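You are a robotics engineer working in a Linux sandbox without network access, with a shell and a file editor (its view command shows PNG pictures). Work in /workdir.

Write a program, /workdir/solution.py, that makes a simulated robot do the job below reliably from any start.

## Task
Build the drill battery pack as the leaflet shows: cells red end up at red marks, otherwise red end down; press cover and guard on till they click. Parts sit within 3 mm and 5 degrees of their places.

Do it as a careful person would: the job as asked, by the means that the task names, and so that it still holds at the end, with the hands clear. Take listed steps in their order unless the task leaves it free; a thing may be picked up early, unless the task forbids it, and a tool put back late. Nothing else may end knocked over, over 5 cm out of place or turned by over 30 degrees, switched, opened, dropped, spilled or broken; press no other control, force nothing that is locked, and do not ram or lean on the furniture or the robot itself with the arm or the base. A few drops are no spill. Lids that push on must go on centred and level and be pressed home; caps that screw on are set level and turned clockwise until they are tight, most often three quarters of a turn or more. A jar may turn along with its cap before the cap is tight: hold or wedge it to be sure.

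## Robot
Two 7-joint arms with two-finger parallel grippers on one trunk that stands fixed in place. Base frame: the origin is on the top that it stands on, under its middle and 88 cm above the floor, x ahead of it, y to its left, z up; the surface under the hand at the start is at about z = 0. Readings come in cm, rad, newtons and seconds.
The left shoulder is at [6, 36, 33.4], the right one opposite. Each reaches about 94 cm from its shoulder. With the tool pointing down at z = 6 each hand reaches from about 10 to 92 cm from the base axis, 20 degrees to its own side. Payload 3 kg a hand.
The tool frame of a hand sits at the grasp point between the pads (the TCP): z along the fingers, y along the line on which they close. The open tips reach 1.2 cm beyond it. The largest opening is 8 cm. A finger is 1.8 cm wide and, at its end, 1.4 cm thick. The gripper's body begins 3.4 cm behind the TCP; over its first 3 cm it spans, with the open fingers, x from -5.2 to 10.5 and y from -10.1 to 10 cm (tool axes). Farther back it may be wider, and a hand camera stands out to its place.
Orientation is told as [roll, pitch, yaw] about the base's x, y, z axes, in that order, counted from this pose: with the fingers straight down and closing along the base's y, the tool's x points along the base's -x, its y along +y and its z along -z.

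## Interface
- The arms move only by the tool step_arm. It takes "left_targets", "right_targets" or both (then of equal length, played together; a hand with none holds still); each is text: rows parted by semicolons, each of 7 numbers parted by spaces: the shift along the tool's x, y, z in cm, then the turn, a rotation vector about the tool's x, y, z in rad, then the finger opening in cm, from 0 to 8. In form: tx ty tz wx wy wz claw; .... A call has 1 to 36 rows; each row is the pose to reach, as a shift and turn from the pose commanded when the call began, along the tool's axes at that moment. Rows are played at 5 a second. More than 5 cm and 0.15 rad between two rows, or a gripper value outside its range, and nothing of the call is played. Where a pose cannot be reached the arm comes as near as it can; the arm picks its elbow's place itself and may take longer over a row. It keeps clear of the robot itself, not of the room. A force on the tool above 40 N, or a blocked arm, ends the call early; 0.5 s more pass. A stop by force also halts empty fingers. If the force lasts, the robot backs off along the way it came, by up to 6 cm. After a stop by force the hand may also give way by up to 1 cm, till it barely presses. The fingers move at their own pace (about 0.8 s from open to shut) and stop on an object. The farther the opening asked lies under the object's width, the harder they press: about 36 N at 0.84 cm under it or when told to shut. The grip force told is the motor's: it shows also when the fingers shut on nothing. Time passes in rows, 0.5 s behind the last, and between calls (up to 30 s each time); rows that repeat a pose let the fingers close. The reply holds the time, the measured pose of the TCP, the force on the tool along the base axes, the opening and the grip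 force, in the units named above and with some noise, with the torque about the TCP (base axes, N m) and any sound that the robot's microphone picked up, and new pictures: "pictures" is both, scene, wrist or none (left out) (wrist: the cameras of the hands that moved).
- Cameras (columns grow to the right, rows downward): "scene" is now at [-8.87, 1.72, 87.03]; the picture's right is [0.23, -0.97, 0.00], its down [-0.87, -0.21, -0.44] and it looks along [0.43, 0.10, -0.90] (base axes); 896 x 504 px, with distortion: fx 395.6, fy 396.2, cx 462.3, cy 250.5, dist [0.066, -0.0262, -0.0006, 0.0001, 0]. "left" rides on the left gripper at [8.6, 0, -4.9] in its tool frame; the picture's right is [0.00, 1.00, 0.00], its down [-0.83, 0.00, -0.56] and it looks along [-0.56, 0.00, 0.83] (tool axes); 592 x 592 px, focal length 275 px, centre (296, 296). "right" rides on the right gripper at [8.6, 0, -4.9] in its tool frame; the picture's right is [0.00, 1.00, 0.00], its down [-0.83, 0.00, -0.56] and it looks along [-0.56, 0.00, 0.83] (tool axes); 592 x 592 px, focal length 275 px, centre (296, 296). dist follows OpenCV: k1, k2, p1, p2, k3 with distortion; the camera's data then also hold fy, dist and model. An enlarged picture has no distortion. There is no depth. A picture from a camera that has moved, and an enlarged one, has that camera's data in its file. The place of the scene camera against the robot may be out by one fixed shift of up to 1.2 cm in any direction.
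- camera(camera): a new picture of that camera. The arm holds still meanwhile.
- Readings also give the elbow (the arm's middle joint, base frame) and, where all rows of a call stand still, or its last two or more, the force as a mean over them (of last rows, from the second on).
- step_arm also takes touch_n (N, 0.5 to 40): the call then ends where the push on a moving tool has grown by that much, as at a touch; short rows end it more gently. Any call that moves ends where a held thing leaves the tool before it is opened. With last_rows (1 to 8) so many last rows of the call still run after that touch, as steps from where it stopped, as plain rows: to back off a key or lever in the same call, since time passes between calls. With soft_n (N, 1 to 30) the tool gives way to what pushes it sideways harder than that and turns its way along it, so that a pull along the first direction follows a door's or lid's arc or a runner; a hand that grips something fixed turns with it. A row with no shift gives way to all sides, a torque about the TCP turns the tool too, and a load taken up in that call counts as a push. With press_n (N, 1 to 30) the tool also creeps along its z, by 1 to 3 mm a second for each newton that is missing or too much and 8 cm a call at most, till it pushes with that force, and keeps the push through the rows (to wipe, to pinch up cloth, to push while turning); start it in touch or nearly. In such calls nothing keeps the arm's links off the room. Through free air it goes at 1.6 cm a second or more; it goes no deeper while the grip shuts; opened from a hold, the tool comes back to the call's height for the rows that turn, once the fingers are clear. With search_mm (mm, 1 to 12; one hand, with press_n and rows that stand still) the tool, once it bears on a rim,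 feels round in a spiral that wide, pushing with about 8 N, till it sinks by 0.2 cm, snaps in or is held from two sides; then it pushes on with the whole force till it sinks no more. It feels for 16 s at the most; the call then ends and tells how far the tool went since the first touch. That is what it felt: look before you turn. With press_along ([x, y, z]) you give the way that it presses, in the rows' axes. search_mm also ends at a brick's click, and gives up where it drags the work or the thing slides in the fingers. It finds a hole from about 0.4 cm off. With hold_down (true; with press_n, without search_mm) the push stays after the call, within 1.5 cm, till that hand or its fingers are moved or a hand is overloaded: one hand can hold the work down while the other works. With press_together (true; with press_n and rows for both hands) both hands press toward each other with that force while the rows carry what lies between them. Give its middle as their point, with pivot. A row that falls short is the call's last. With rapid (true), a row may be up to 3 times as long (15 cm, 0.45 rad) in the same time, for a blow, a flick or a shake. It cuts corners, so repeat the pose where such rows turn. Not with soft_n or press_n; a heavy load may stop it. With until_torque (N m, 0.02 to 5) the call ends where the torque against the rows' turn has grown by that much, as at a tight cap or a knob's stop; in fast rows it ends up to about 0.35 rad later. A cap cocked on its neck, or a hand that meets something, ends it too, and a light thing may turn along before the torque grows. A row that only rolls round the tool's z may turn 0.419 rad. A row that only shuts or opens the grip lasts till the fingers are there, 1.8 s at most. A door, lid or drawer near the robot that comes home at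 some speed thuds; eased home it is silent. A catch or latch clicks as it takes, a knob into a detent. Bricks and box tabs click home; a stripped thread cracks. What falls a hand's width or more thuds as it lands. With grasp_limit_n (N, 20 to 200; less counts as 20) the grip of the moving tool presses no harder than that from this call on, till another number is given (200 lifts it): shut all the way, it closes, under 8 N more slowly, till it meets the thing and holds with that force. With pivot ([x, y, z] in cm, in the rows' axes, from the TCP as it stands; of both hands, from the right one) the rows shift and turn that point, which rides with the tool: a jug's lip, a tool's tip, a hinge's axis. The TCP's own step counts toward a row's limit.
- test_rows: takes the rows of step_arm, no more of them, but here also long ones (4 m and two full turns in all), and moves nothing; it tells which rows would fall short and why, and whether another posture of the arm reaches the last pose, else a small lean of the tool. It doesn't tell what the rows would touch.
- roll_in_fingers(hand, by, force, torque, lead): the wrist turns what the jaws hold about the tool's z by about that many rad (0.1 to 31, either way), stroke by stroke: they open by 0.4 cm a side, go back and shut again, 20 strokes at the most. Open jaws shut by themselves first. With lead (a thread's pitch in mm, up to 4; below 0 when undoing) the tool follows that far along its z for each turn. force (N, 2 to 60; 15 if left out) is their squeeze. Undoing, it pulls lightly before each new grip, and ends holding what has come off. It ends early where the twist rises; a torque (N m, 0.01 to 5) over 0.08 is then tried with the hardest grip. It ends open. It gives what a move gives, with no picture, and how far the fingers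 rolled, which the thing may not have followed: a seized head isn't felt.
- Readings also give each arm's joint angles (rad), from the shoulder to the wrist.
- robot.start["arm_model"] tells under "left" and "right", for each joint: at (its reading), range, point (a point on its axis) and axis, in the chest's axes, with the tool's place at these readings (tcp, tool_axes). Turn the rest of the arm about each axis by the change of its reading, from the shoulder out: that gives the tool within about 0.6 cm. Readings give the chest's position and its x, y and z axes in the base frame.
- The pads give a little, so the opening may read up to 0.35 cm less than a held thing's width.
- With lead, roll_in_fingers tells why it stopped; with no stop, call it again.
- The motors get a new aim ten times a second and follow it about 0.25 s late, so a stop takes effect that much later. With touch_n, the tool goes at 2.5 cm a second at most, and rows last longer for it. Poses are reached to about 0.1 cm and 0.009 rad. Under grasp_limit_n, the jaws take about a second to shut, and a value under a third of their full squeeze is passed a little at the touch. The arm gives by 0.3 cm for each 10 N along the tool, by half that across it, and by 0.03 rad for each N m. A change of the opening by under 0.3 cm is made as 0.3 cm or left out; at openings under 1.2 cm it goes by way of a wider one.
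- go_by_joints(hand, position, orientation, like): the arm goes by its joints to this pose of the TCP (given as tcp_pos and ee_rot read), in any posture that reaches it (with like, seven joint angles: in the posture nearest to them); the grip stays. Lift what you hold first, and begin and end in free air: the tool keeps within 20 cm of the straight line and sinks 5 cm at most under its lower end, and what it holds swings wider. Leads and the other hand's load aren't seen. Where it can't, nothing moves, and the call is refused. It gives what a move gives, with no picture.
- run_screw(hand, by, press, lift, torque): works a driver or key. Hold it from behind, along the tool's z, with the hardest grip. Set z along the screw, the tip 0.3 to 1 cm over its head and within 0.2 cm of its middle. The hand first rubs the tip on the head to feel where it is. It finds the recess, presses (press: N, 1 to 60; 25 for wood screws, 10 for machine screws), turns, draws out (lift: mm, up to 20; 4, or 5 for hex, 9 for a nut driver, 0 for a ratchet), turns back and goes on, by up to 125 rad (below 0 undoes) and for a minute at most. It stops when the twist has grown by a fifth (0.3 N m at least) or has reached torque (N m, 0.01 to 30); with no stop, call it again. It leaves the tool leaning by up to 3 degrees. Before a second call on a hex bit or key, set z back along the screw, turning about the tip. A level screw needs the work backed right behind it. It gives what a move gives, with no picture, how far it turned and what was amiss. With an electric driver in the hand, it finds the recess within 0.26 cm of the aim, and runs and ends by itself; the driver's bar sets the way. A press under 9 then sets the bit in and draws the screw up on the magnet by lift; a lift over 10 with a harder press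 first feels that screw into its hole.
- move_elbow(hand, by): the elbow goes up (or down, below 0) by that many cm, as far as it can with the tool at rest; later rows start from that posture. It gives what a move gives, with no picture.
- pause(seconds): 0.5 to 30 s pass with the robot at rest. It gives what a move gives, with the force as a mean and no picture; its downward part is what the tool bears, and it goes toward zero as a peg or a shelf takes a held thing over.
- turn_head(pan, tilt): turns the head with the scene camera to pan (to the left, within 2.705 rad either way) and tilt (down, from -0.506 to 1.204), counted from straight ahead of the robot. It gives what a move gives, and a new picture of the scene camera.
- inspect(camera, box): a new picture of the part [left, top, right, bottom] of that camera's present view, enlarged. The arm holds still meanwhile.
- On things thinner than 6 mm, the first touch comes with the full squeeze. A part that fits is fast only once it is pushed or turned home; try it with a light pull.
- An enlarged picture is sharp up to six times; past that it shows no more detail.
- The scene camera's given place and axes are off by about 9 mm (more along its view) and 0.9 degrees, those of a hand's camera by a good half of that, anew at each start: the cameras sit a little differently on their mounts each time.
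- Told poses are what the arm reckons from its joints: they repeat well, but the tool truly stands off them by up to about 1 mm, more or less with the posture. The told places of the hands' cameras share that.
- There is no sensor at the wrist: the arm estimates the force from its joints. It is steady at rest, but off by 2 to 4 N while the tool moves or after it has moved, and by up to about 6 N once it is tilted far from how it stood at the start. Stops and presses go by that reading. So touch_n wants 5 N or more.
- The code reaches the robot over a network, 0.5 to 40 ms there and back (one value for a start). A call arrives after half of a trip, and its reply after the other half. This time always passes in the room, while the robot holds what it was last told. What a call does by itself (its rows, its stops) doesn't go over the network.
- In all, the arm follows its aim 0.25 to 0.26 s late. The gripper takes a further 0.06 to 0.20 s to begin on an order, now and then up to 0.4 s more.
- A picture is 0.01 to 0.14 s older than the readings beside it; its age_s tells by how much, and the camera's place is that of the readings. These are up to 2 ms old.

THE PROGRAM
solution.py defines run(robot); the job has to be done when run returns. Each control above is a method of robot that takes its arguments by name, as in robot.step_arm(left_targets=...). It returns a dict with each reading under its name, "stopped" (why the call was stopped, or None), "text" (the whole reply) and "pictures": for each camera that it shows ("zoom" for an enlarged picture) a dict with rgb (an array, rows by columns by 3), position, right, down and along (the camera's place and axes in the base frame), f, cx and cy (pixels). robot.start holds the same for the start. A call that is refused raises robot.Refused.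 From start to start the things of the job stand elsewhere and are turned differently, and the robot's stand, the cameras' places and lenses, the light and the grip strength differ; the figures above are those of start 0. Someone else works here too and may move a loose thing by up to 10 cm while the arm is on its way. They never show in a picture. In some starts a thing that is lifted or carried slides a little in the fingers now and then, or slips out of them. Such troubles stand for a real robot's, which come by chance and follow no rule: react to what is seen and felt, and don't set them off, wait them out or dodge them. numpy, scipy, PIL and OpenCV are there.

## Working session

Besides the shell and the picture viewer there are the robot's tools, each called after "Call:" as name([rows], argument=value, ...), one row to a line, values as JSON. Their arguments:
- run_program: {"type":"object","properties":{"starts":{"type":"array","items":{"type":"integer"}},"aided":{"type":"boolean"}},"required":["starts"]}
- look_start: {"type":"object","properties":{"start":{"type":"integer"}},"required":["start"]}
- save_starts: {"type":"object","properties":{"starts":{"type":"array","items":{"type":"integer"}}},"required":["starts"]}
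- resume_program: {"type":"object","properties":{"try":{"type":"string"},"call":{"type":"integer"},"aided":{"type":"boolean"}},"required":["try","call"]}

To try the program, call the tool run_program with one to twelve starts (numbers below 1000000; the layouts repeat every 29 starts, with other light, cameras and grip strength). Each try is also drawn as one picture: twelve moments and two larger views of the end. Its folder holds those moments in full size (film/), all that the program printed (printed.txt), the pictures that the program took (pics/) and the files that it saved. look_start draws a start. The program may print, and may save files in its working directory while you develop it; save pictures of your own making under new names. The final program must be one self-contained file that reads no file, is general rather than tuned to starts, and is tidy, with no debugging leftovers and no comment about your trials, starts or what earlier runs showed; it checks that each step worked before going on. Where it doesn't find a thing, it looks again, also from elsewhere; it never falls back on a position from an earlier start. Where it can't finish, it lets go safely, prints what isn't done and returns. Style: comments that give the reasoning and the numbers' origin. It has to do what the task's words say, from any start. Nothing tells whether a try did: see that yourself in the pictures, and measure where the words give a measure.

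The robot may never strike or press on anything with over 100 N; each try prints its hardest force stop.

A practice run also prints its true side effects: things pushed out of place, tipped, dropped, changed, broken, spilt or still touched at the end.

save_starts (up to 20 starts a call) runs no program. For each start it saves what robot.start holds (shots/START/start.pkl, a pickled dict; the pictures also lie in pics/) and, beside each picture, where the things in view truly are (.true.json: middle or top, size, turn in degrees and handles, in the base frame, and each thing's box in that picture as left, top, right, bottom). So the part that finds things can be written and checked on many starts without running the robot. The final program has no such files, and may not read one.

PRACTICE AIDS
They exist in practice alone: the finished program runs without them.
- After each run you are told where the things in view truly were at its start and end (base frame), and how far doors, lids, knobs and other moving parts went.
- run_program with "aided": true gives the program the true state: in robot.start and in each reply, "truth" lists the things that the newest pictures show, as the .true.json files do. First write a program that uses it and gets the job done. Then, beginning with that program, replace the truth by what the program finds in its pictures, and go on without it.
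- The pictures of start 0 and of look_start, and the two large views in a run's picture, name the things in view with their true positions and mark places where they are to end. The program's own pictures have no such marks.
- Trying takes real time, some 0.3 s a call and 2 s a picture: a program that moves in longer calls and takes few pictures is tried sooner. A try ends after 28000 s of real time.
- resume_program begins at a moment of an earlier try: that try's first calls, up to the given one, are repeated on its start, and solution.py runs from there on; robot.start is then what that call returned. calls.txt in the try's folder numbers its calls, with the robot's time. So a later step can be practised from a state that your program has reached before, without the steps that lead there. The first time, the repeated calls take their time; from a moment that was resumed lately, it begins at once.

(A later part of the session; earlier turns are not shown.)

Call:
run_program(starts=[261,265,266,267,268,270,271,272,273,286,287,288])

```text
start 261: the program ran to its end; ended at 636 s after 331 calls; force stops 0; side effects: none; picture: runs/042_start261/film.png
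truly, at the start (base frame, cm): pack cell middle [31.6, 50.6, 1.1], turned 177.0 degrees; pack cell middle [32.3, 39.6, 3.1], turned 90.0 degrees; pack cell middle [32.3, 34.4, 3.1], turned -90.0 degrees; pack cell middle [32.3, 29.2, 3.1], turned -90.0 degrees; pack cell middle [32.3, 24.0, 3.1], turned 90.0 degrees; pack cell middle [38.5, 44.8, 3.1], turned -90.0 degrees; pack cell middle [47.0, 39.3, 1.1], turned 91.0 degrees; pack cell middle [38.5, 34.4, 3.1], turned 90.0 degrees; pack cell middle [38.5, 29.2, 3.1], turned 90.0 degrees; pack cell middle [42.7, 17.4, 3.1], turned 23.0 degrees; link plate middle [18.1, -5.4, 3.0], turned -19.0 degrees; pack cover middle [39.8, -9.2, 4.5], turned -94.0 degrees; contact guard middle [41.7, 4.6, 1.7], turned 141.0 degrees; tire inflator plug middle [69.7, 15.0, 20.0], turned -90.0 degrees; tire inflator air chuck middle [54.0, 2.0, 14.3], turned -90.0 degrees; hydraulic press ram middle [57.0, 72.0, 26.8], slid to 0.0 (shut 0.0, open 7.0)
truly, at the end (base frame, cm): link plate middle [27.8, 13.1, 7.8], turned -90.0 degrees; pack cover middle [27.8, 13.1, 5.7], turned -90.0 degrees; contact guard middle [27.8, 10.5, 10.1], turned -90.0 degrees; arbor press lever middle [59.9, -37.3, 35.0], turned to -0.0 degrees (shut 0.0, open 110.0); hydraulic press ram middle [57.0, 72.0, 26.8], slid to 0.0 (shut 0.0, open 7.0); bench vise moving jaw middle [34.0, -73.4, 8.7], slid to 0.0 (shut -4.0, open 5.9)
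truly, parts that move: hydraulic press ram slides from 0 (shut) to 70 (open) mm: 0 at the start, 0 to 0 on the way, 0 at the end; arbor press lever turns from 0 (shut) to 110 (open) degrees: -0 at the start, -0 to -0 on the way, -0 at the end; tire inflator pressure dial turns from 0 (shut) to 120 (open) degrees: 0 at the start, 0 to 0 on the way, 0 at the end; tire inflator start button slides from 0 (shut) to 4 (open) mm: -0 at the start, -0 to -0 on the way, -0 at the end; bench vise moving jaw slides from -40 (shut) to 59 (open) mm: 0 at the start, 0 to 0 on the way, 0 at the end
Trouble: the left hand did not get clear of the cell.
The pack is built.

start 265: the program ran to its end; ended at 771 s after 429 calls; force stops 0; side effects: none; picture: runs/042_start265/film.png
truly, at the start (base frame, cm): pack cell middle [32.3, 44.8, 3.1], turned -90.0 degrees; pack cell middle [32.3, 39.6, 3.1], turned 90.0 degrees; pack cell middle [28.8, 34.6, 3.1], turned -135.0 degrees; pack cell middle [29.0, 28.0, 3.1], turned 154.0 degrees; pack cell middle [32.3, 24.0, 3.1], turned 90.0 degrees; pack cell middle [44.3, 37.4, 2.2], turned 171.0 degrees; pack cell middle [38.5, 39.6, 3.1], turned -90.0 degrees; pack cell middle [38.5, 34.4, 3.1], turned 90.0 degrees; pack cell middle [38.5, 29.2, 3.1], turned 90.0 degrees; pack cell middle [37.0, 12.9, 3.1], turned -93.0 degrees; link plate middle [22.1, -10.9, 3.2], turned 17.0 degrees; pack cover middle [37.4, -9.2, 4.5], turned -90.0 degrees; contact guard middle [35.4, 18.3, 1.7], turned 53.0 degrees; tire inflator plug middle [69.7, 15.0, 20.0], turned -90.0 degrees; tire inflator air chuck middle [54.0, 2.0, 14.3], turned -90.0 degrees; tire inflator middle [53.8, 10.0, 8.2], turned -90.0 degrees
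truly, at the end (base frame, cm): link plate middle [27.7, 13.0, 7.8], turned -90.0 degrees; pack cover middle [27.8, 12.9, 5.7], turned -90.0 degrees; contact guard middle [27.8, 10.3, 10.1], turned -90.0 degrees; arbor press lever middle [59.9, -37.3, 35.0], turned to -0.0 degrees (shut 0.0, open 110.0); hydraulic press ram middle [57.0, 72.0, 26.8], slid to 0.0 (shut 0.0, open 7.0); bench vise moving jaw middle [34.0, -73.4, 8.7], slid to 0.0 (shut -4.0, open 5.9); battery pack leaflet middle [21.5, 73.0, 13.3], turned -68.0 degrees
truly, parts that move: hydraulic press ram slides from 0 (shut) to 70 (open) mm: 0 at the start, 0 to 0 on the way, 0 at the end; tire inflator pressure dial turns from 0 (shut) to 120 (open) degrees: 0 at the start, 0 to 0 on the way, 0 at the end; arbor press lever turns from 0 (shut) to 110 (open) degrees: -0 at the start, -0 to -0 on the way, -0 at the end; tire inflator start button slides from 0 (shut) to 4 (open) mm: -0 at the start, -0 to -0 on the way, -0 at the end; bench vise moving jaw slides from -40 (shut) to 59 (open) mm: 0 at the start, 0 to 0 on the way, 0 at the end
Trouble: the cell slipped out of the left hand.
Trouble: there is no room to take the guard this way.
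The pack is built.

start 266: the program ran to its end; ended at 525 s after 300 calls; force stops 0; side effects: none; picture: runs/042_start266/film.png
truly, at the start (base frame, cm): pack cell middle [28.2, 44.2, 3.1], turned 72.0 degrees; pack cell middle [32.3, 39.6, 3.1], turned 90.0 degrees; pack cell middle [32.3, 34.4, 3.1], turned -90.0 degrees; pack cell middle [32.3, 29.2, 3.1], turned -90.0 degrees; pack cell middle [32.3, 24.0, 3.1], turned 90.0 degrees; pack cell middle [38.5, 44.8, 3.1], turned -90.0 degrees; pack cell middle [42.6, 40.1, 3.1], turned -98.0 degrees; pack cell middle [38.5, 34.4, 3.1], turned 90.0 degrees; pack cell middle [38.5, 29.2, 3.1], turned 90.0 degrees; pack cell middle [41.0, 16.9, 3.1], turned -155.0 degrees; link plate middle [22.6, -11.1, 3.2], turned -169.0 degrees; pack cover middle [37.4, -9.2, 4.5], turned -90.0 degrees; contact guard middle [44.6, 44.6, 1.2], turned -77.0 degrees; tire inflator plug middle [69.7, 15.0, 20.0], turned -90.0 degrees; tire inflator air chuck middle [54.0, 2.0, 14.3], turned -90.0 degrees; hydraulic press ram middle [57.0, 72.0, 26.8], slid to 0.0 (shut 0.0, open 7.0)
truly, at the end (base frame, cm): link plate middle [27.8, 13.1, 7.8], turned -90.0 degrees; pack cover middle [27.9, 13.0, 5.7], turned -90.0 degrees; contact guard middle [27.9, 10.4, 10.1], turned -90.0 degrees; arbor press lever middle [59.9, -37.3, 35.0], turned to -0.0 degrees (shut 0.0, open 110.0); hydraulic press ram middle [57.0, 72.0, 26.8], slid to 0.0 (shut 0.0, open 7.0); bench vise moving jaw middle [34.0, -73.4, 8.7], slid to 0.0 (shut -4.0, open 5.9); battery pack leaflet middle [19.8, 74.7, 13.3], turned -56.0 degrees
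truly, parts that move: hydraulic press ram slides from 0 (shut) to 70 (open) mm: 0 at the start, 0 to 0 on the way, 0 at the end; tire inflator pressure dial turns from 0 (shut) to 120 (open) degrees: 0 at the start, 0 to 0 on the way, 0 at the end; arbor press lever turns from 0 (shut) to 110 (open) degrees: -0 at the start, -0 to -0 on the way, -0 at the end; tire inflator start button slides from 0 (shut) to 4 (open) mm: -0 at the start, -0 to -0 on the way, -0 at the end; spanners drawer slides from 0 (shut) to 352 (open) mm: 0 at the start, 0 to 0 on the way, 0 at the end; bench vise moving jaw slides from -40 (shut) to 59 (open) mm: 0 at the start, 0 to 0 on the way, 0 at the end
The pack is built.

start 267: the program ran to its end; ended at 498 s after 286 calls; force stops 0; side effects: none; picture: runs/042_start267/film.png
truly, at the start (base frame, cm): pack cell middle [29.2, 46.1, 3.1], turned 121.0 degrees; pack cell middle [32.3, 39.6, 3.1], turned 90.0 degrees; pack cell middle [32.3, 34.4, 3.1], turned -90.0 degrees; pack cell middle [32.3, 29.2, 3.1], turned -90.0 degrees; pack cell middle [32.3, 24.0, 3.1], turned 90.0 degrees; pack cell middle [42.2, 46.5, 3.1], turned -89.0 degrees; pack cell middle [38.5, 39.6, 3.1], turned -90.0 degrees; pack cell middle [38.5, 34.4, 3.1], turned 90.0 degrees; pack cell middle [38.5, 29.2, 3.1], turned 90.0 degrees; pack cell middle [37.9, 17.4, 3.1], turned 5.0 degrees; link plate middle [19.9, -6.7, 3.1], turned 87.0 degrees; pack cover middle [40.3, -11.3, 4.5], turned 88.0 degrees; contact guard middle [42.9, 20.7, 1.7], turned 87.0 degrees; tire inflator air chuck middle [54.0, 2.0, 14.3], turned -90.0 degrees; tire inflator plug middle [69.7, 15.0, 20.0], turned -90.0 degrees; tire inflator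 middle [53.8, 10.0, 8.2], turned -90.0 degrees
truly, at the end (base frame, cm): pack cell middle [25.7, 7.7, 3.4], turned 73.0 degrees; link plate middle [27.8, 13.1, 7.8], turned -90.0 degrees; pack cover middle [27.8, 13.0, 5.7], turned -90.0 degrees; contact guard middle [27.8, 10.4, 10.1], turned 90.0 degrees; arbor press lever middle [59.9, -37.3, 35.0], turned to -0.0 degrees (shut 0.0, open 110.0); hydraulic press ram middle [57.0, 72.0, 26.8], slid to 0.0 (shut 0.0, open 7.0); bench vise moving jaw middle [34.0, -73.4, 8.7], slid to 0.0 (shut -4.0, open 5.9)
truly, parts that move: tire inflator pressure dial turns from 0 (shut) to 120 (open) degrees: 0 at the start, 0 to 0 on the way, 0 at the end; tire inflator start button slides from 0 (shut) to 4 (open) mm: -0 at the start, -0 to -0 on the way, -0 at the end; hydraulic press ram slides from 0 (shut) to 70 (open) mm: 0 at the start, 0 to 0 on the way, 0 at the end; arbor press lever turns from 0 (shut) to 110 (open) degrees: -0 at the start, -0 to -0 on the way, -0 at the end; bench vise moving jaw slides from -40 (shut) to 59 (open) mm: 0 at the start, 0 to 0 on the way, 0 at the end; arbor press ram slides from 0 (shut) to 60 (open) mm: -0 at the start, -0 to -0 on the way, -0 at the end
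Trouble: the cell is not where it was.
The pack is built.

start 268: the program ran to its end; ended at 483 s after 272 calls; force stops 0; side effects: none; picture: runs/042_start268/film.png
truly, at the start (base frame, cm): pack cell middle [32.3, 34.8, 3.1], turned -90.0 degrees; pack cell middle [32.3, 29.6, 3.1], turned 90.0 degrees; pack cell middle [32.3, 24.4, 3.1], turned -90.0 degrees; pack cell middle [32.3, 19.2, 3.1], turned -90.0 degrees; pack cell middle [32.3, 14.0, 3.1], turned 90.0 degrees; pack cell middle [38.5, 34.8, 3.1], turned -90.0 degrees; pack cell middle [38.5, 29.6, 3.1], turned -90.0 degrees; pack cell middle [38.5, 24.4, 3.1], turned 90.0 degrees; pack cell middle [38.5, 19.2, 3.1], turned 90.0 degrees; pack cell middle [46.0, 19.4, 1.1], turned 93.0 degrees; link plate middle [20.0, -15.0, 3.1], turned 158.0 degrees; pack cover middle [39.0, -17.6, 4.5], turned 92.0 degrees; contact guard middle [24.2, 17.0, 1.7], turned 2.0 degrees; tire inflator plug middle [69.7, 5.0, 20.0], turned -90.0 degrees; hydraulic press ram middle [57.0, 62.0, 26.8], slid to 0.0 (shut 0.0, open 7.0); tire inflator air chuck middle [54.0, -8.0, 14.3], turned -90.0 degrees
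truly, at the end (base frame, cm): pack cell middle [25.8, 0.4, 3.4], turned -24.0 degrees; pack cell middle [25.8, 3.0, 3.4], turned 176.0 degrees; pack cell middle [25.8, -2.3, 3.4], turned -15.0 degrees; link plate middle [27.8, 3.0, 7.8], turned -90.0 degrees; pack cover middle [27.9, 3.1, 5.7], turned -90.0 degrees; contact guard middle [27.9, 0.5, 10.1], turned 90.0 degrees; arbor press lever middle [59.9, -47.3, 35.0], turned to -0.0 degrees (shut 0.0, open 110.0); hydraulic press ram middle [57.0, 62.0, 26.8], slid to 0.0 (shut 0.0, open 7.0); battery pack leaflet middle [23.2, 65.8, 13.3], turned -58.0 degrees; arbor press ram middle [65.0, -54.0, 24.8], slid to -0.0 (shut 0.0, open 6.0); maple block middle [32.0, -54.0, 3.5], turned 100.0 degrees
truly, parts that move: hydraulic press ram slides from 0 (shut) to 70 (open) mm: 0 at the start, 0 to 0 on the way, 0 at the end; tire inflator pressure dial turns from 0 (shut) to 120 (open) degrees: 0 at the start, 0 to 0 on the way, 0 at the end; tire inflator start button slides from 0 (shut) to 4 (open) mm: -0 at the start, -0 to -0 on the way, -0 at the end; arbor press lever turns from 0 (shut) to 110 (open) degrees: -0 at the start, -0 to -0 on the way, -0 at the end; locks drawer slides from 0 (shut) to 352 (open) mm: 0 at the start, 0 to 0 on the way, 0 at the end; arbor press ram slides from 0 (shut) to 60 (open) mm: -0 at the start, -0 to -0 on the way, -0 at the end
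The pack is built.

start 270: the program ran to its end; ended at 537 s after 304 calls; force stops 0; side effects: none; picture: runs/042_start270/film.png
truly, at the start (base frame, cm): pack cell middle [32.3, 44.8, 3.1], turned -90.0 degrees; pack cell middle [32.3, 39.6, 3.1], turned 90.0 degrees; pack cell middle [32.3, 34.4, 3.1], turned -90.0 degrees; pack cell middle [32.3, 29.2, 3.1], turned -90.0 degrees; pack cell middle [32.3, 24.0, 3.1], turned 90.0 degrees; pack cell middle [38.0, 51.5, 1.1], turned 176.0 degrees; pack cell middle [38.5, 39.6, 3.1], turned -90.0 degrees; pack cell middle [38.5, 34.4, 3.1], turned 90.0 degrees; pack cell middle [38.5, 29.2, 3.1], turned 90.0 degrees; pack cell middle [34.9, 18.9, 3.1], turned -26.0 degrees; link plate middle [20.5, -10.9, 3.2], turned -122.0 degrees; pack cover middle [37.4, -9.2, 4.5], turned -90.0 degrees; contact guard middle [43.8, 39.3, 1.3], turned -90.0 degrees; tire inflator air chuck middle [54.0, 2.0, 14.3], turned -90.0 degrees; tire inflator plug middle [69.7, 15.0, 20.0], turned -90.0 degrees; tire inflator middle [53.8, 10.0, 8.2], turned -90.0 degrees
truly, at the end (base frame, cm): link plate middle [27.8, 13.1, 7.8], turned -90.0 degrees; pack cover middle [27.8, 13.1, 5.7], turned -90.0 degrees; contact guard middle [27.8, 10.5, 10.1], turned -90.0 degrees; arbor press lever middle [59.9, -37.3, 35.0], turned to -0.0 degrees (shut 0.0, open 110.0); hydraulic press ram middle [57.0, 72.0, 26.8], slid to 0.0 (shut 0.0, open 7.0); bench vise moving jaw middle [34.0, -73.4, 8.7], slid to 0.0 (shut -4.0, open 5.9)
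truly, parts that move: hydraulic press ram slides from 0 (shut) to 70 (open) mm: 0 at the start, 0 to 0 on the way, 0 at the end; tire inflator pressure dial turns from 0 (shut) to 120 (open) degrees: 0 at the start, 0 to 0 on the way, 0 at the end; tire inflator start button slides from 0 (shut) to 4 (open) mm: -0 at the start, -0 to -0 on the way, -0 at the end; arbor press lever turns from 0 (shut) to 110 (open) degrees: -0 at the start, -0 to -0 on the way, -0 at the end; spanners drawer slides from 0 (shut) to 352 (open) mm: 0 at the start, 0 to 0 on the way, 0 at the end; bench vise moving jaw slides from -40 (shut) to 59 (open) mm: 0 at the start, 0 to 0 on the way, 0 at the end
The pack is built.

start 271: the program ran to its end; ended at 935 s after 469 calls; force stops 0; side effects: none; picture: runs/042_start271/film.png
truly, at the start (base frame, cm): pack cell middle [30.9, 41.5, 1.1], turned -1.0 degrees; pack cell middle [32.3, 29.6, 3.1], turned 90.0 degrees; pack cell middle [28.7, 23.4, 3.1], turned 93.0 degrees; pack cell middle [29.1, 18.0, 3.1], turned 67.0 degrees; pack cell middle [32.3, 14.0, 3.1], turned 90.0 degrees; pack cell middle [41.6, 35.7, 3.1], turned 53.0 degrees; pack cell middle [41.9, 31.4, 3.1], turned -115.0 degrees; pack cell middle [38.5, 24.4, 3.1], turned 90.0 degrees; pack cell middle [38.5, 19.2, 3.1], turned 90.0 degrees; pack cell middle [46.0, 13.4, 1.1], turned 90.0 degrees; link plate middle [23.9, -11.7, 3.2], turned 10.0 degrees; pack cover middle [40.2, -22.4, 4.5], turned 96.0 degrees; contact guard middle [41.9, -7.6, 1.7], turned -86.0 degrees; tire inflator plug middle [69.7, 5.0, 20.0], turned -90.0 degrees; tire inflator air chuck middle [54.0, -8.0, 14.3], turned -90.0 degrees; hydraulic press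 ram middle [57.0, 62.0, 26.8], slid to 0.0 (shut 0.0, open 7.0)
truly, at the end (base frame, cm): pack cell middle [29.9, 5.8, 3.4], turned 151.0 degrees; pack cell middle [29.9, 0.5, 3.4], turned -84.0 degrees; pack cell middle [29.9, -2.2, 3.4], turned 98.0 degrees; pack cell middle [29.9, 3.1, 3.4], turned 89.0 degrees; pack cell middle [25.7, -2.2, 3.4], turned -114.0 degrees; link plate middle [27.7, 3.0, 7.8], turned -90.0 degrees; pack cover middle [27.8, 3.1, 5.7], turned -90.0 degrees; contact guard middle [27.8, 0.5, 10.1], turned 90.0 degrees; arbor press lever middle [59.9, -47.3, 35.0], turned to -0.0 degrees (shut 0.0, open 110.0); hydraulic press ram middle [57.0, 62.0, 26.8], slid to 0.0 (shut 0.0, open 7.0); battery pack leaflet middle [16.9, 68.6, 13.3], turned -66.0 degrees; arbor press ram middle [65.0, -54.0, 24.8], slid to -0.0 (shut 0.0, open 6.0); maple block middle [32.0, -54.0, 3.5], turned 100.0 degrees
truly, parts that move: hydraulic press ram slides from 0 (shut) to 70 (open) mm: 0 at the start, 0 to 0 on the way, 0 at the end; tire inflator pressure dial turns from 0 (shut) to 120 (open) degrees: 0 at the start, 0 to 0 on the way, 0 at the end; arbor press lever turns from 0 (shut) to 110 (open) degrees: -0 at the start, -0 to -0 on the way, -0 at the end; tire inflator start button slides from 0 (shut) to 4 (open) mm: -0 at the start, -0 to -0 on the way, -0 at the end; arbor press ram slides from 0 (shut) to 60 (open) mm: -0 at the start, -0 to -0 on the way, -0 at the end; measuring drawer slides from 0 (shut) to 352 (open) mm: 0 at the start, 0 to 0 on the way, 0 at the end
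Trouble: the cell slipped out of the right hand.
Trouble: the cell slipped out of the right hand.
Trouble: the cell slipped out of the left hand.
The pack is built.

start 272: the program ran to its end; ended at 554 s after 307 calls; force stops 0; side effects: none; picture: runs/042_start272/film.png
truly, at the start (base frame, cm): pack cell middle [34.5, 46.8, 1.1], turned -3.0 degrees; pack cell middle [32.3, 34.6, 3.1], turned 90.0 degrees; pack cell middle [28.6, 30.5, 3.1], turned -122.0 degrees; pack cell middle [32.3, 24.2, 3.1], turned -90.0 degrees; pack cell middle [32.3, 19.0, 3.1], turned 90.0 degrees; pack cell middle [38.5, 39.8, 3.1], turned -90.0 degrees; pack cell middle [38.5, 34.6, 3.1], turned -90.0 degrees; pack cell middle [38.5, 29.4, 3.1], turned 90.0 degrees; pack cell middle [38.5, 24.2, 3.1], turned 90.0 degrees; pack cell middle [36.1, 11.6, 3.1], turned -56.0 degrees; link plate middle [23.8, -11.6, 3.2], turned -107.0 degrees; pack cover middle [37.3, -13.3, 4.5], turned 98.0 degrees; contact guard middle [35.8, 0.7, 1.7], turned -9.0 degrees; tire inflator plug middle [69.7, 10.0, 20.0], turned -90.0 degrees; tire inflator air chuck middle [54.0, -3.0, 14.3], turned -90.0 degrees; hydraulic press ram middle [57.0, 67.0, 26.8], slid to 0.0 (shut 0.0, open 7.0)
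truly, at the end (base frame, cm): link plate middle [27.8, 8.0, 7.8], turned -90.0 degrees; pack cover middle [27.9, 8.0, 5.7], turned -90.0 degrees; contact guard middle [27.9, 5.4, 10.1], turned -90.0 degrees; arbor press lever middle [59.9, -42.3, 35.0], turned to -0.0 degrees (shut 0.0, open 110.0); hydraulic press ram middle [57.0, 67.0, 26.8], slid to 0.0 (shut 0.0, open 7.0); battery pack leaflet middle [22.1, 73.2, 13.3], turned -66.0 degrees; arbor press ram middle [65.0, -49.0, 24.8], slid to -0.0 (shut 0.0, open 6.0)
truly, parts that move: hydraulic press ram slides from 0 (shut) to 70 (open) mm: 0 at the start, 0 to 0 on the way, 0 at the end; tire inflator pressure dial turns from 0 (shut) to 120 (open) degrees: 0 at the start, 0 to 0 on the way, 0 at the end; tire inflator start button slides from 0 (shut) to 4 (open) mm: -0 at the start, -0 to -0 on the way, -0 at the end; arbor press lever turns from 0 (shut) to 110 (open) degrees: -0 at the start, -0 to -0 on the way, -0 at the end; arbor press ram slides from 0 (shut) to 60 (open) mm: -0 at the start, -0 to -0 on the way, -0 at the end
Trouble: the cell is not where it was.
The pack is built.

start 273: the program ran to its end; ended at 562 s after 302 calls; force stops 0; side effects: none; picture: runs/042_start273/film.png
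truly, at the start (base frame, cm): pack cell middle [32.3, 44.8, 3.1], turned -90.0 degrees; pack cell middle [32.3, 39.6, 3.1], turned 90.0 degrees; pack cell middle [28.7, 34.5, 3.1], turned -150.0 degrees; pack cell middle [32.3, 29.2, 3.1], turned -90.0 degrees; pack cell middle [32.3, 24.0, 3.1], turned 90.0 degrees; pack cell middle [46.3, 41.4, 1.1], turned -90.0 degrees; pack cell middle [38.5, 39.6, 3.1], turned -90.0 degrees; pack cell middle [38.5, 34.4, 3.1], turned 90.0 degrees; pack cell middle [38.5, 29.2, 3.1], turned 90.0 degrees; pack cell middle [41.9, 16.5, 3.1], turned -66.0 degrees; link plate middle [19.6, -7.4, 3.2], turned -25.0 degrees; pack cover middle [37.4, -9.2, 4.5], turned -90.0 degrees; contact guard middle [36.3, 18.7, 1.7], turned -110.0 degrees; tire inflator air chuck middle [54.0, 2.0, 14.3], turned -90.0 degrees; hydraulic press ram middle [57.0, 72.0, 26.8], slid to 0.0 (shut 0.0, open 7.0); tire inflator plug middle [69.7, 15.0, 20.0], turned -90.0 degrees
truly, at the end (base frame, cm): link plate middle [27.8, 13.0, 7.8], turned -90.0 degrees; pack cover middle [27.8, 13.0, 5.7], turned -90.0 degrees; contact guard middle [27.8, 10.4, 10.1], turned -90.0 degrees; arbor press lever middle [59.9, -37.3, 35.0], turned to -0.0 degrees (shut 0.0, open 110.0); hydraulic press ram middle [57.0, 72.0, 26.8], slid to 0.0 (shut 0.0, open 7.0); bench vise moving jaw middle [34.0, -73.4, 8.7], slid to 0.0 (shut -4.0, open 5.9)
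truly, parts that move: hydraulic press ram slides from 0 (shut) to 70 (open) mm: 0 at the start, 0 to 0 on the way, 0 at the end; tire inflator start button slides from 0 (shut) to 4 (open) mm: -0 at the start, -0 to -0 on the way, -0 at the end; tire inflator pressure dial turns from 0 (shut) to 120 (open) degrees: 0 at the start, 0 to 0 on the way, 0 at the end; bench vise moving jaw slides from -40 (shut) to 59 (open) mm: 0 at the start, 0 to 0 on the way, 0 at the end; arbor press lever turns from 0 (shut) to 110 (open) degrees: -0 at the start, -0 to -0 on the way, -0 at the end
The pack is built.

start 286: the program ran to its end; ended at 519 s after 284 calls; force stops 0; side effects: none; picture: runs/042_start286/film.png
truly, at the start (base frame, cm): pack cell middle [36.7, 48.7, 2.2], turned -85.0 degrees; pack cell middle [32.3, 39.6, 3.1], turned 90.0 degrees; pack cell middle [32.3, 34.4, 3.1], turned -90.0 degrees; pack cell middle [32.3, 29.2, 3.1], turned -90.0 degrees; pack cell middle [32.3, 24.0, 3.1], turned 90.0 degrees; pack cell middle [38.5, 44.8, 3.1], turned -90.0 degrees; pack cell middle [38.5, 39.6, 3.1], turned -90.0 degrees; pack cell middle [38.5, 34.4, 3.1], turned 90.0 degrees; pack cell middle [38.5, 29.2, 3.1], turned 90.0 degrees; pack cell middle [38.4, 17.6, 3.1], turned 168.0 degrees; link plate middle [21.0, -11.4, 3.2], turned -132.0 degrees; pack cover middle [37.4, -9.2, 4.5], turned -90.0 degrees; contact guard middle [35.7, 8.8, 1.7], turned -61.0 degrees; tire inflator air chuck middle [54.0, 2.0, 14.3], turned -90.0 degrees; tire inflator plug middle [69.7, 15.0, 20.0], turned -90.0 degrees; tire inflator middle [53.8, 10.0, 8.2], turned -90.0 degrees
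truly, at the end (base frame, cm): link plate middle [27.9, 13.0, 7.8], turned -90.0 degrees; pack cover middle [27.9, 13.0, 5.7], turned -90.0 degrees; contact guard middle [27.9, 10.4, 10.1], turned -90.0 degrees; arbor press lever middle [59.9, -37.3, 35.0], turned to -0.0 degrees (shut 0.0, open 110.0); hydraulic press ram middle [57.0, 72.0, 26.8], slid to 0.0 (shut 0.0, open 7.0); bench vise moving jaw middle [34.0, -73.4, 8.7], slid to 0.0 (shut -4.0, open 5.9); battery pack leaflet middle [23.6, 75.4, 13.3], turned -64.0 degrees
truly, parts that move: tire inflator pressure dial turns from 0 (shut) to 120 (open) degrees: 0 at the start, 0 to 0 on the way, 0 at the end; tire inflator start button slides from 0 (shut) to 4 (open) mm: -0 at the start, -0 to -0 on the way, -0 at the end; arbor press lever turns from 0 (shut) to 110 (open) degrees: -0 at the start, -0 to -0 on the way, -0 at the end; hydraulic press ram slides from 0 (shut) to 70 (open) mm: 0 at the start, 0 to 0 on the way, 0 at the end; bench vise moving jaw slides from -40 (shut) to 59 (open) mm: 0 at the start, 0 to 0 on the way, 0 at the end; spanners drawer slides from 0 (shut) to 352 (open) mm: 0 at the start, 0 to 0 on the way, 0 at the end
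The pack is built.

start 287: the program ran to its end; ended at 658 s after 348 calls; force stops 0; side effects: none; picture: runs/042_start287/film.png
truly, at the start (base frame, cm): pack cell middle [32.3, 44.8, 3.1], turned -90.0 degrees; pack cell middle [32.3, 39.6, 3.1], turned 90.0 degrees; pack cell middle [32.3, 34.4, 3.1], turned -90.0 degrees; pack cell middle [32.3, 29.2, 3.1], turned -90.0 degrees; pack cell middle [32.3, 24.0, 3.1], turned 90.0 degrees; pack cell middle [42.9, 45.3, 3.1], turned -131.0 degrees; pack cell middle [44.4, 35.6, 2.2], turned -136.0 degrees; pack cell middle [38.5, 34.4, 3.1], turned 90.0 degrees; pack cell middle [38.5, 29.2, 3.1], turned 90.0 degrees; pack cell middle [45.3, 15.3, 1.1], turned -86.0 degrees; link plate middle [21.9, -6.7, 3.2], turned -153.0 degrees; pack cover middle [37.4, -17.1, 4.5], turned 101.0 degrees; contact guard middle [23.5, 26.4, 1.7], turned 68.0 degrees; tire inflator air chuck middle [54.0, 2.0, 14.3], turned -90.0 degrees; tire inflator middle [53.8, 10.0, 8.2], turned -90.0 degrees; tire inflator start button middle [47.9, 10.0, 4.8], slid to -0.0 (shut 0.0, open 0.4)
truly, at the end (base frame, cm): link plate middle [27.9, 13.0, 7.8], turned -90.0 degrees; pack cover middle [27.9, 13.0, 5.7], turned -90.0 degrees; contact guard middle [27.9, 10.4, 10.1], turned 90.0 degrees; arbor press lever middle [59.9, -37.3, 35.0], turned to -0.0 degrees (shut 0.0, open 110.0); hydraulic press ram middle [57.0, 72.0, 26.8], slid to 0.0 (shut 0.0, open 7.0); bench vise moving jaw middle [34.0, -73.4, 8.7], slid to 0.0 (shut -4.0, open 5.9); battery pack leaflet middle [22.1, 72.9, 13.3], turned -61.0 degrees
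truly, parts that move: tire inflator start button slides from 0 (shut) to 4 (open) mm: -0 at the start, -0 to -0 on the way, -0 at the end; tire inflator pressure dial turns from 0 (shut) to 120 (open) degrees: 0 at the start, 0 to 0 on the way, 0 at the end; hydraulic press ram slides from 0 (shut) to 70 (open) mm: 0 at the start, 0 to 0 on the way, 0 at the end; arbor press lever turns from 0 (shut) to 110 (open) degrees: -0 at the start, -0 to -0 on the way, -0 at the end; bench vise moving jaw slides from -40 (shut) to 59 (open) mm: 0 at the start, 0 to 0 on the way, 0 at the end
Trouble: there is no room to take the cell this way.
Trouble: the right hand did not get hold of the cover.
The pack is built.

start 288: the program ran to its end; ended at 632 s after 318 calls; force stops 0; side effects: none; picture: runs/042_start288/film.png
truly, at the start (base frame, cm): pack cell middle [32.3, 44.8, 3.1], turned -90.0 degrees; pack cell middle [32.3, 39.6, 3.1], turned 90.0 degrees; pack cell middle [32.3, 34.4, 3.1], turned -90.0 degrees; pack cell middle [32.3, 29.2, 3.1], turned -90.0 degrees; pack cell middle [32.3, 24.0, 3.1], turned 90.0 degrees; pack cell middle [38.5, 44.8, 3.1], turned -90.0 degrees; pack cell middle [41.5, 39.5, 3.1], turned -135.0 degrees; pack cell middle [38.5, 34.4, 3.1], turned 90.0 degrees; pack cell middle [38.5, 29.2, 3.1], turned 90.0 degrees; pack cell middle [40.0, 17.1, 3.1], turned 3.0 degrees; link plate middle [19.2, -7.8, 3.0], turned -43.0 degrees; pack cover middle [37.4, -9.2, 4.5], turned -90.0 degrees; tire inflator plug middle [69.7, 15.0, 20.0], turned -90.0 degrees; tire inflator air chuck middle [54.0, 2.0, 14.3], turned -90.0 degrees; hydraulic press ram middle [57.0, 72.0, 26.8], slid to 0.0 (shut 0.0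, open 7.0); tire inflator middle [53.8, 10.0, 8.2], turned -90.0 degrees
truly, at the end (base frame, cm): link plate middle [27.9, 13.0, 7.8], turned -90.0 degrees; pack cover middle [27.8, 13.0, 5.7], turned -90.0 degrees; contact guard middle [27.8, 10.4, 10.1], turned 90.0 degrees; arbor press lever middle [59.9, -37.3, 35.0], turned to -0.0 degrees (shut 0.0, open 110.0); hydraulic press ram middle [57.0, 72.0, 26.8], slid to 0.0 (shut 0.0, open 7.0); bench vise moving jaw middle [34.0, -73.4, 8.7], slid to 0.0 (shut -4.0, open 5.9)
truly, parts that move: hydraulic press ram slides from 0 (shut) to 70 (open) mm: 0 at the start, 0 to 0 on the way, 0 at the end; tire inflator start button slides from 0 (shut) to 4 (open) mm: -0 at the start, -0 to -0 on the way, -0 at the end; tire inflator pressure dial turns from 0 (shut) to 120 (open) degrees: 0 at the start, 0 to 0 on the way, 0 at the end; spanners drawer slides from 0 (shut) to 352 (open) mm: 0 at the start, 0 to 0 on the way, 0 at the end; locks drawer slides from 0 (shut) to 352 (open) mm: 0 at the start, 0 to 0 on the way, 0 at the end; arbor press lever turns from 0 (shut) to 110 (open) degrees: -0 at the start, -0 to -0 on the way, -0 at the end; bench vise moving jaw slides from -40 (shut) to 59 (open) mm: 0 at the start, 0 to 0 on the way, 0 at the end
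Trouble: the plate is not where it was.
The pack is built.
```

```bash
cd /workdir; grep -c "leant\|blocked" runs/042_*/log.txt; cat tmp/hs.py; cat src/dev_hooks.py
```

```text
runs/042_start261/log.txt:0
runs/042_start265/log.txt:0
runs/042_start266/log.txt:0
runs/042_start267/log.txt:0
runs/042_start268/log.txt:0
runs/042_start270/log.txt:0
runs/042_start271/log.txt:0
runs/042_start272/log.txt:0
runs/042_start273/log.txt:0
runs/042_start286/log.txt:0
runs/042_start287/log.txt:0
runs/042_start288/log.txt:0
import glob,re,numpy as np
rows=[]
for f in sorted(glob.glob('runs/03[89]_*/log.txt')):
    route=None; held=[]
    for l in open(f):
        if l.startswith(' route'): route=l; held=[]
        m=re.match(r'  held (\S+) \(\d+\) \[(.*?)\] \[(.*?)\]',l)
        if m: held.append(np.r_[float(m[1]),np.array(m[2].split(),float),np.array(m[3].split(),float)])
        m=re.match(r'  lowered (\S+) \[(.*?)\]',l)
        if m and route and ' cell ' in route and held:
            a=re.findall(r'([lr]) c\S+ tilt(\S+) yaw(\S+)',route)
            rows.append((f[5:-8],a[0][0]+a[1][0],float(a[1][1]),float(m[1]),held[-1],np.array(m[2].split(),float))); held=[]
import collections
by=collections.defaultdict(list)
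for r in rows: by[r[0],r[1][1]].append(r)
for k,v in by.items():
    d=np.array([r[4] for r in v if r[1][0]==r[1][1]]); 
    if len(d): print(k,len(v),'caught',sum(r[3]>.5 for r in v),'median delta',np.median(d[:,1:4],0).round(2),'sd',d[:,1:4].std(0).round(2), ' '.join('%s%.2f%s'%(r[1],r[4][1],'*' if r[3]>.5 else '') for r in v))
print(len(rows),sum(r[3]>.5 for r in rows))


# ======== dev hooks
import pickle, time, traceback
np.set_printoptions(precision=3, suppress=True, linewidth=200)
LOG = open('log.txt', 'w')
def log(*a): print(*a, file=LOG, flush=True)
def pk(v): return (dict(rgb=v.raw, f=v.focal, cx=v.centre[0]+.5, cy=v.centre[1]+.5), v.tool, v.opening, v.camera.mount, v.camera.balance)
class Spy:
    def __init__(s, r): s.r, s.n, s.t, s.pics = r, 0, 0, 0
    def __getattr__(s, name):
        a = getattr(s.r, name)
        if name in ('start', 'Refused'): return a
        def f(**k):
            s.n += 1
            try: r = a(**k)
            except s.r.Refused as e:
                s.n -= 1; log('  %s REFUSED %s' % (name, str(e)[:100]), k.get('hand'), np.round(k.get('position', 0), 1), np.round(k.get('orientation', 0), 2), np.round(k.get('like', 0), 1)); raise
            s.t = r.get('time', s.t)
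            odd = [l for l in r['text'].split('\n') if not l.startswith(('left_', 'right_', 'time', 'chest', 'head', 'truth', 'left joints allow', 'right joints allow', 'hardest', 'stops so far', 'every row'))]
            if name in ('step_arm', 'go_by_joints'):
                h = k.get('hand') or ('left' if 'left_targets' in k else 'right')
                log('  #%d %.1f %s %s' % (s.n, s.t, name[:4], h[0]), np.round(r[h+'_tcp_pos'], 2), 'o%.2f' % r[h+'_opening'], 'F', r[h+'_contact_force'], 'q', np.round(r[h+'_joint angles'], 1), {x: y for x, y in k.items() if x.endswith(('_n', '_mm'))} or '', ' | '.join(odd)[:700 if 'press_n' in k else 200])
            elif name == 'test_rows' and odd: log('  #%d' % s.n, name, ' | '.join(odd)[:200])
            elif name != 'test_rows': log('  #%d %s' % (s.n, name))
            return r
        return f
def wrap(cls, name, before=None, after=None):
    old = getattr(cls, name)
    def f(s, *a, **k):
        if before: before(s, *a)
        r = old(s, *a, **k)
        if after: after(s, r, *a)
        return r
    setattr(cls, name, f)
def d_stand(s): return '%s c%.1f tilt%.2f yaw%.0f' % (s.arm.side[0], s.cost, np.arccos(np.clip(-s.tool[2, 2], -1, 1)), np.degrees(np.arctan2(-s.tool[1, 0], -s.tool[0, 0])))
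def dump(job):
    st = dict(arms=[dict(mount=a.camera.mount, balance=a.camera.balance, case=a.case, parked=a.parked) for a in job.arms], red_up=job.red_up, hues=job.scene.hues, others=job.scene.others,
              parts=[(p.kind, p.frame) for p in job.scene.parts], done={k: (p.kind, p.frame) for k, p in job.scene.packed.items()}, free=np.packbits(job.scene.free))
    pickle.dump(st, open('state%03d.pkl' % job.robot.n, 'wb'))
wrap(Job, 'do', lambda s, step: (log('STEP', step, 'after call', s.robot.n, 'cpu %.0f' % time.process_time()), dump(s) if step in ((-2, 1), 'plate', 'cover', 'guard') else 0))
wrap(Job, 'fetch', lambda s, r: log(' route %.1f' % r.cost, r.part.kind, r.part.frame[:3, 3].round(1), r.part.frame[:3, 2].round(2), d_stand(r.pick), 'gap', r.pick.hold.gap, '->', d_stand(r.place)))
wrap(Job, 'shove', lambda s, part, stand, move: log(' SHOVE', part.kind, part.frame[:3, 3], d_stand(stand), stand.tool[:3, 3], stand.tool[:3, 1], move))
wrap(Job, 'set_aside', lambda s, *a: log(' ASIDE'))
wrap(Job, 'confirm', lambda s, *a: LAST.update(share=0, n=0), lambda s, r, arm, part: log('  confirm %.2f (%d)' % (LAST['share'], LAST['n']), LAST['frame'][:3, 3]-s.seats(part.kind)[0][:3, 3]))
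wrap(Job, 'press_home', None, lambda s, r, *a: log('  press_home', r))
wrap(Job, 'find_parts', lambda s, views, known: pickle.dump([pk(v) for v in views], open('views%03d.pkl' % s.robot.n, 'wb')), lambda s, r, views, known: log(' found', r, [(p.kind[:2], *p.frame[:2, 3].round(1).tolist(), round(float(p.frame[2, 2]), 2)) for p in s.scene.parts]))
wrap(Job, 'calibrate', None, lambda s, r, arm, lift: log(' cal', arm.side, arm.case[:3, 3], heading(arm.case), between(pose(CAMERA_PLACE, CAMERA_AXES), arm.camera.mount)))
wrap(Scene, 'refit', None, lambda s, r, view, part: log('  refit %.2f' % r[1], r[0][:3, 3]-part.frame[:3, 3], between(part.frame, r[0])[3:]))
_fit = fit_part
LAST = {}
def fit_part(views, kind, *a, **k):
    r = _fit(views, kind, *a, **k); LAST['share'] = max(LAST.get('share', 0), r[1]); LAST['n'] = LAST.get('n', 0)+1; LAST['view'] = views[-1] if views else None; LAST['frame'] = r[0]; return r
def _held_before(s, viewer, holder): LAST.update(hold=holder.hold.frame, share=0, n=0)
def _held(s, r, viewer, holder):
    log('  held %.2f (%d)' % (LAST['share'], LAST['n']), holder.hold.frame[:3, 3]-LAST['hold'][:3, 3], Rotation.from_matrix(holder.hold.frame[:3, :3]@LAST['hold'][:3, :3].T).as_rotvec())
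    if holder.load.kind != 'cell' or LAST['share'] < .75: pickle.dump((pk(LAST['view']), holder.load.kind, holder.tool@holder.hold.frame), open('held%03d.pkl' % s.robot.n, 'wb'))
wrap(Job, 'find_held', _held_before, _held)
wrap(Job, 'lower', None, lambda s, r, arm, tool: log('  lowered %.2f' % r, between(tool, arm.tool)))
wrap(Arm, 'push', None, lambda s, r, *a: log('  pushed', r, 'part z %.2f' % ((s.tool@s.hold.frame)[2, 3]-s.case[2, 3]), s.reply[s.side+'_torque']))
_shown = shown
def _cc(s):
    def shown2(*a):
        r = _shown(*a); LAST['cc'].append(round(float(r), 2)); return r
    LAST['cc'] = []; globals()['shown'] = shown2
def _cc2(s, r): globals()['shown'] = _shown; log('  cells', LAST['cc'], len(r))
wrap(Job, 'check_cells', _cc, _cc2)
_init = Trouble.__init__
def _tr(s, *a): log(' TROUBLE', *a); Exception.__init__(s, *a)
Trouble.__init__ = _tr
STATE = None
def restore(job, st):
    for a, e in zip(job.arms, st['arms']): a.camera.mount, a.camera.balance, a.case, a.parked = e['mount'], e['balance'], e['case'], e['parked']
    sc = job.scene = Scene(job.right.case); job.red_up = st['red_up']; sc.hues, sc.others = st['hues'], st['others']
    sc.free = np.unpackbits(st['free'])[:sc.free.size].reshape(sc.free.shape).astype(bool)
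    sc.parts = [Part(*p) for p in st['parts']]; sc.packed = {k: Part(*p) for k, p in st['done'].items()}
_run = run
def run(robot):
    try: _run(Spy(robot))
    except Exception: log(traceback.format_exc()); raise
    log('END cpu %.0f' % time.process_time())

def resumed(robot, start, state):
    full = pickle.load(open('/workdir/shots/%d/start.pkl' % (start % 29), 'rb'))
    log('start keys', [k for k in full if k not in robot.start], list(robot.start['pictures']))
    for k in full: robot.start.setdefault(k, full[k])
    robot.start['pictures'] = full['pictures']
    job = Job(Spy(robot)); restore(job, pickle.load(open('/workdir/runs/' + state, 'rb')))
    return job
```

```bash
cd /workdir && grep -v '^  #' runs/042_start261/log.txt | grep -n -B14 -A14 "Trouble" | cut -c1-220 | head -70
```

```text
(no output)
```

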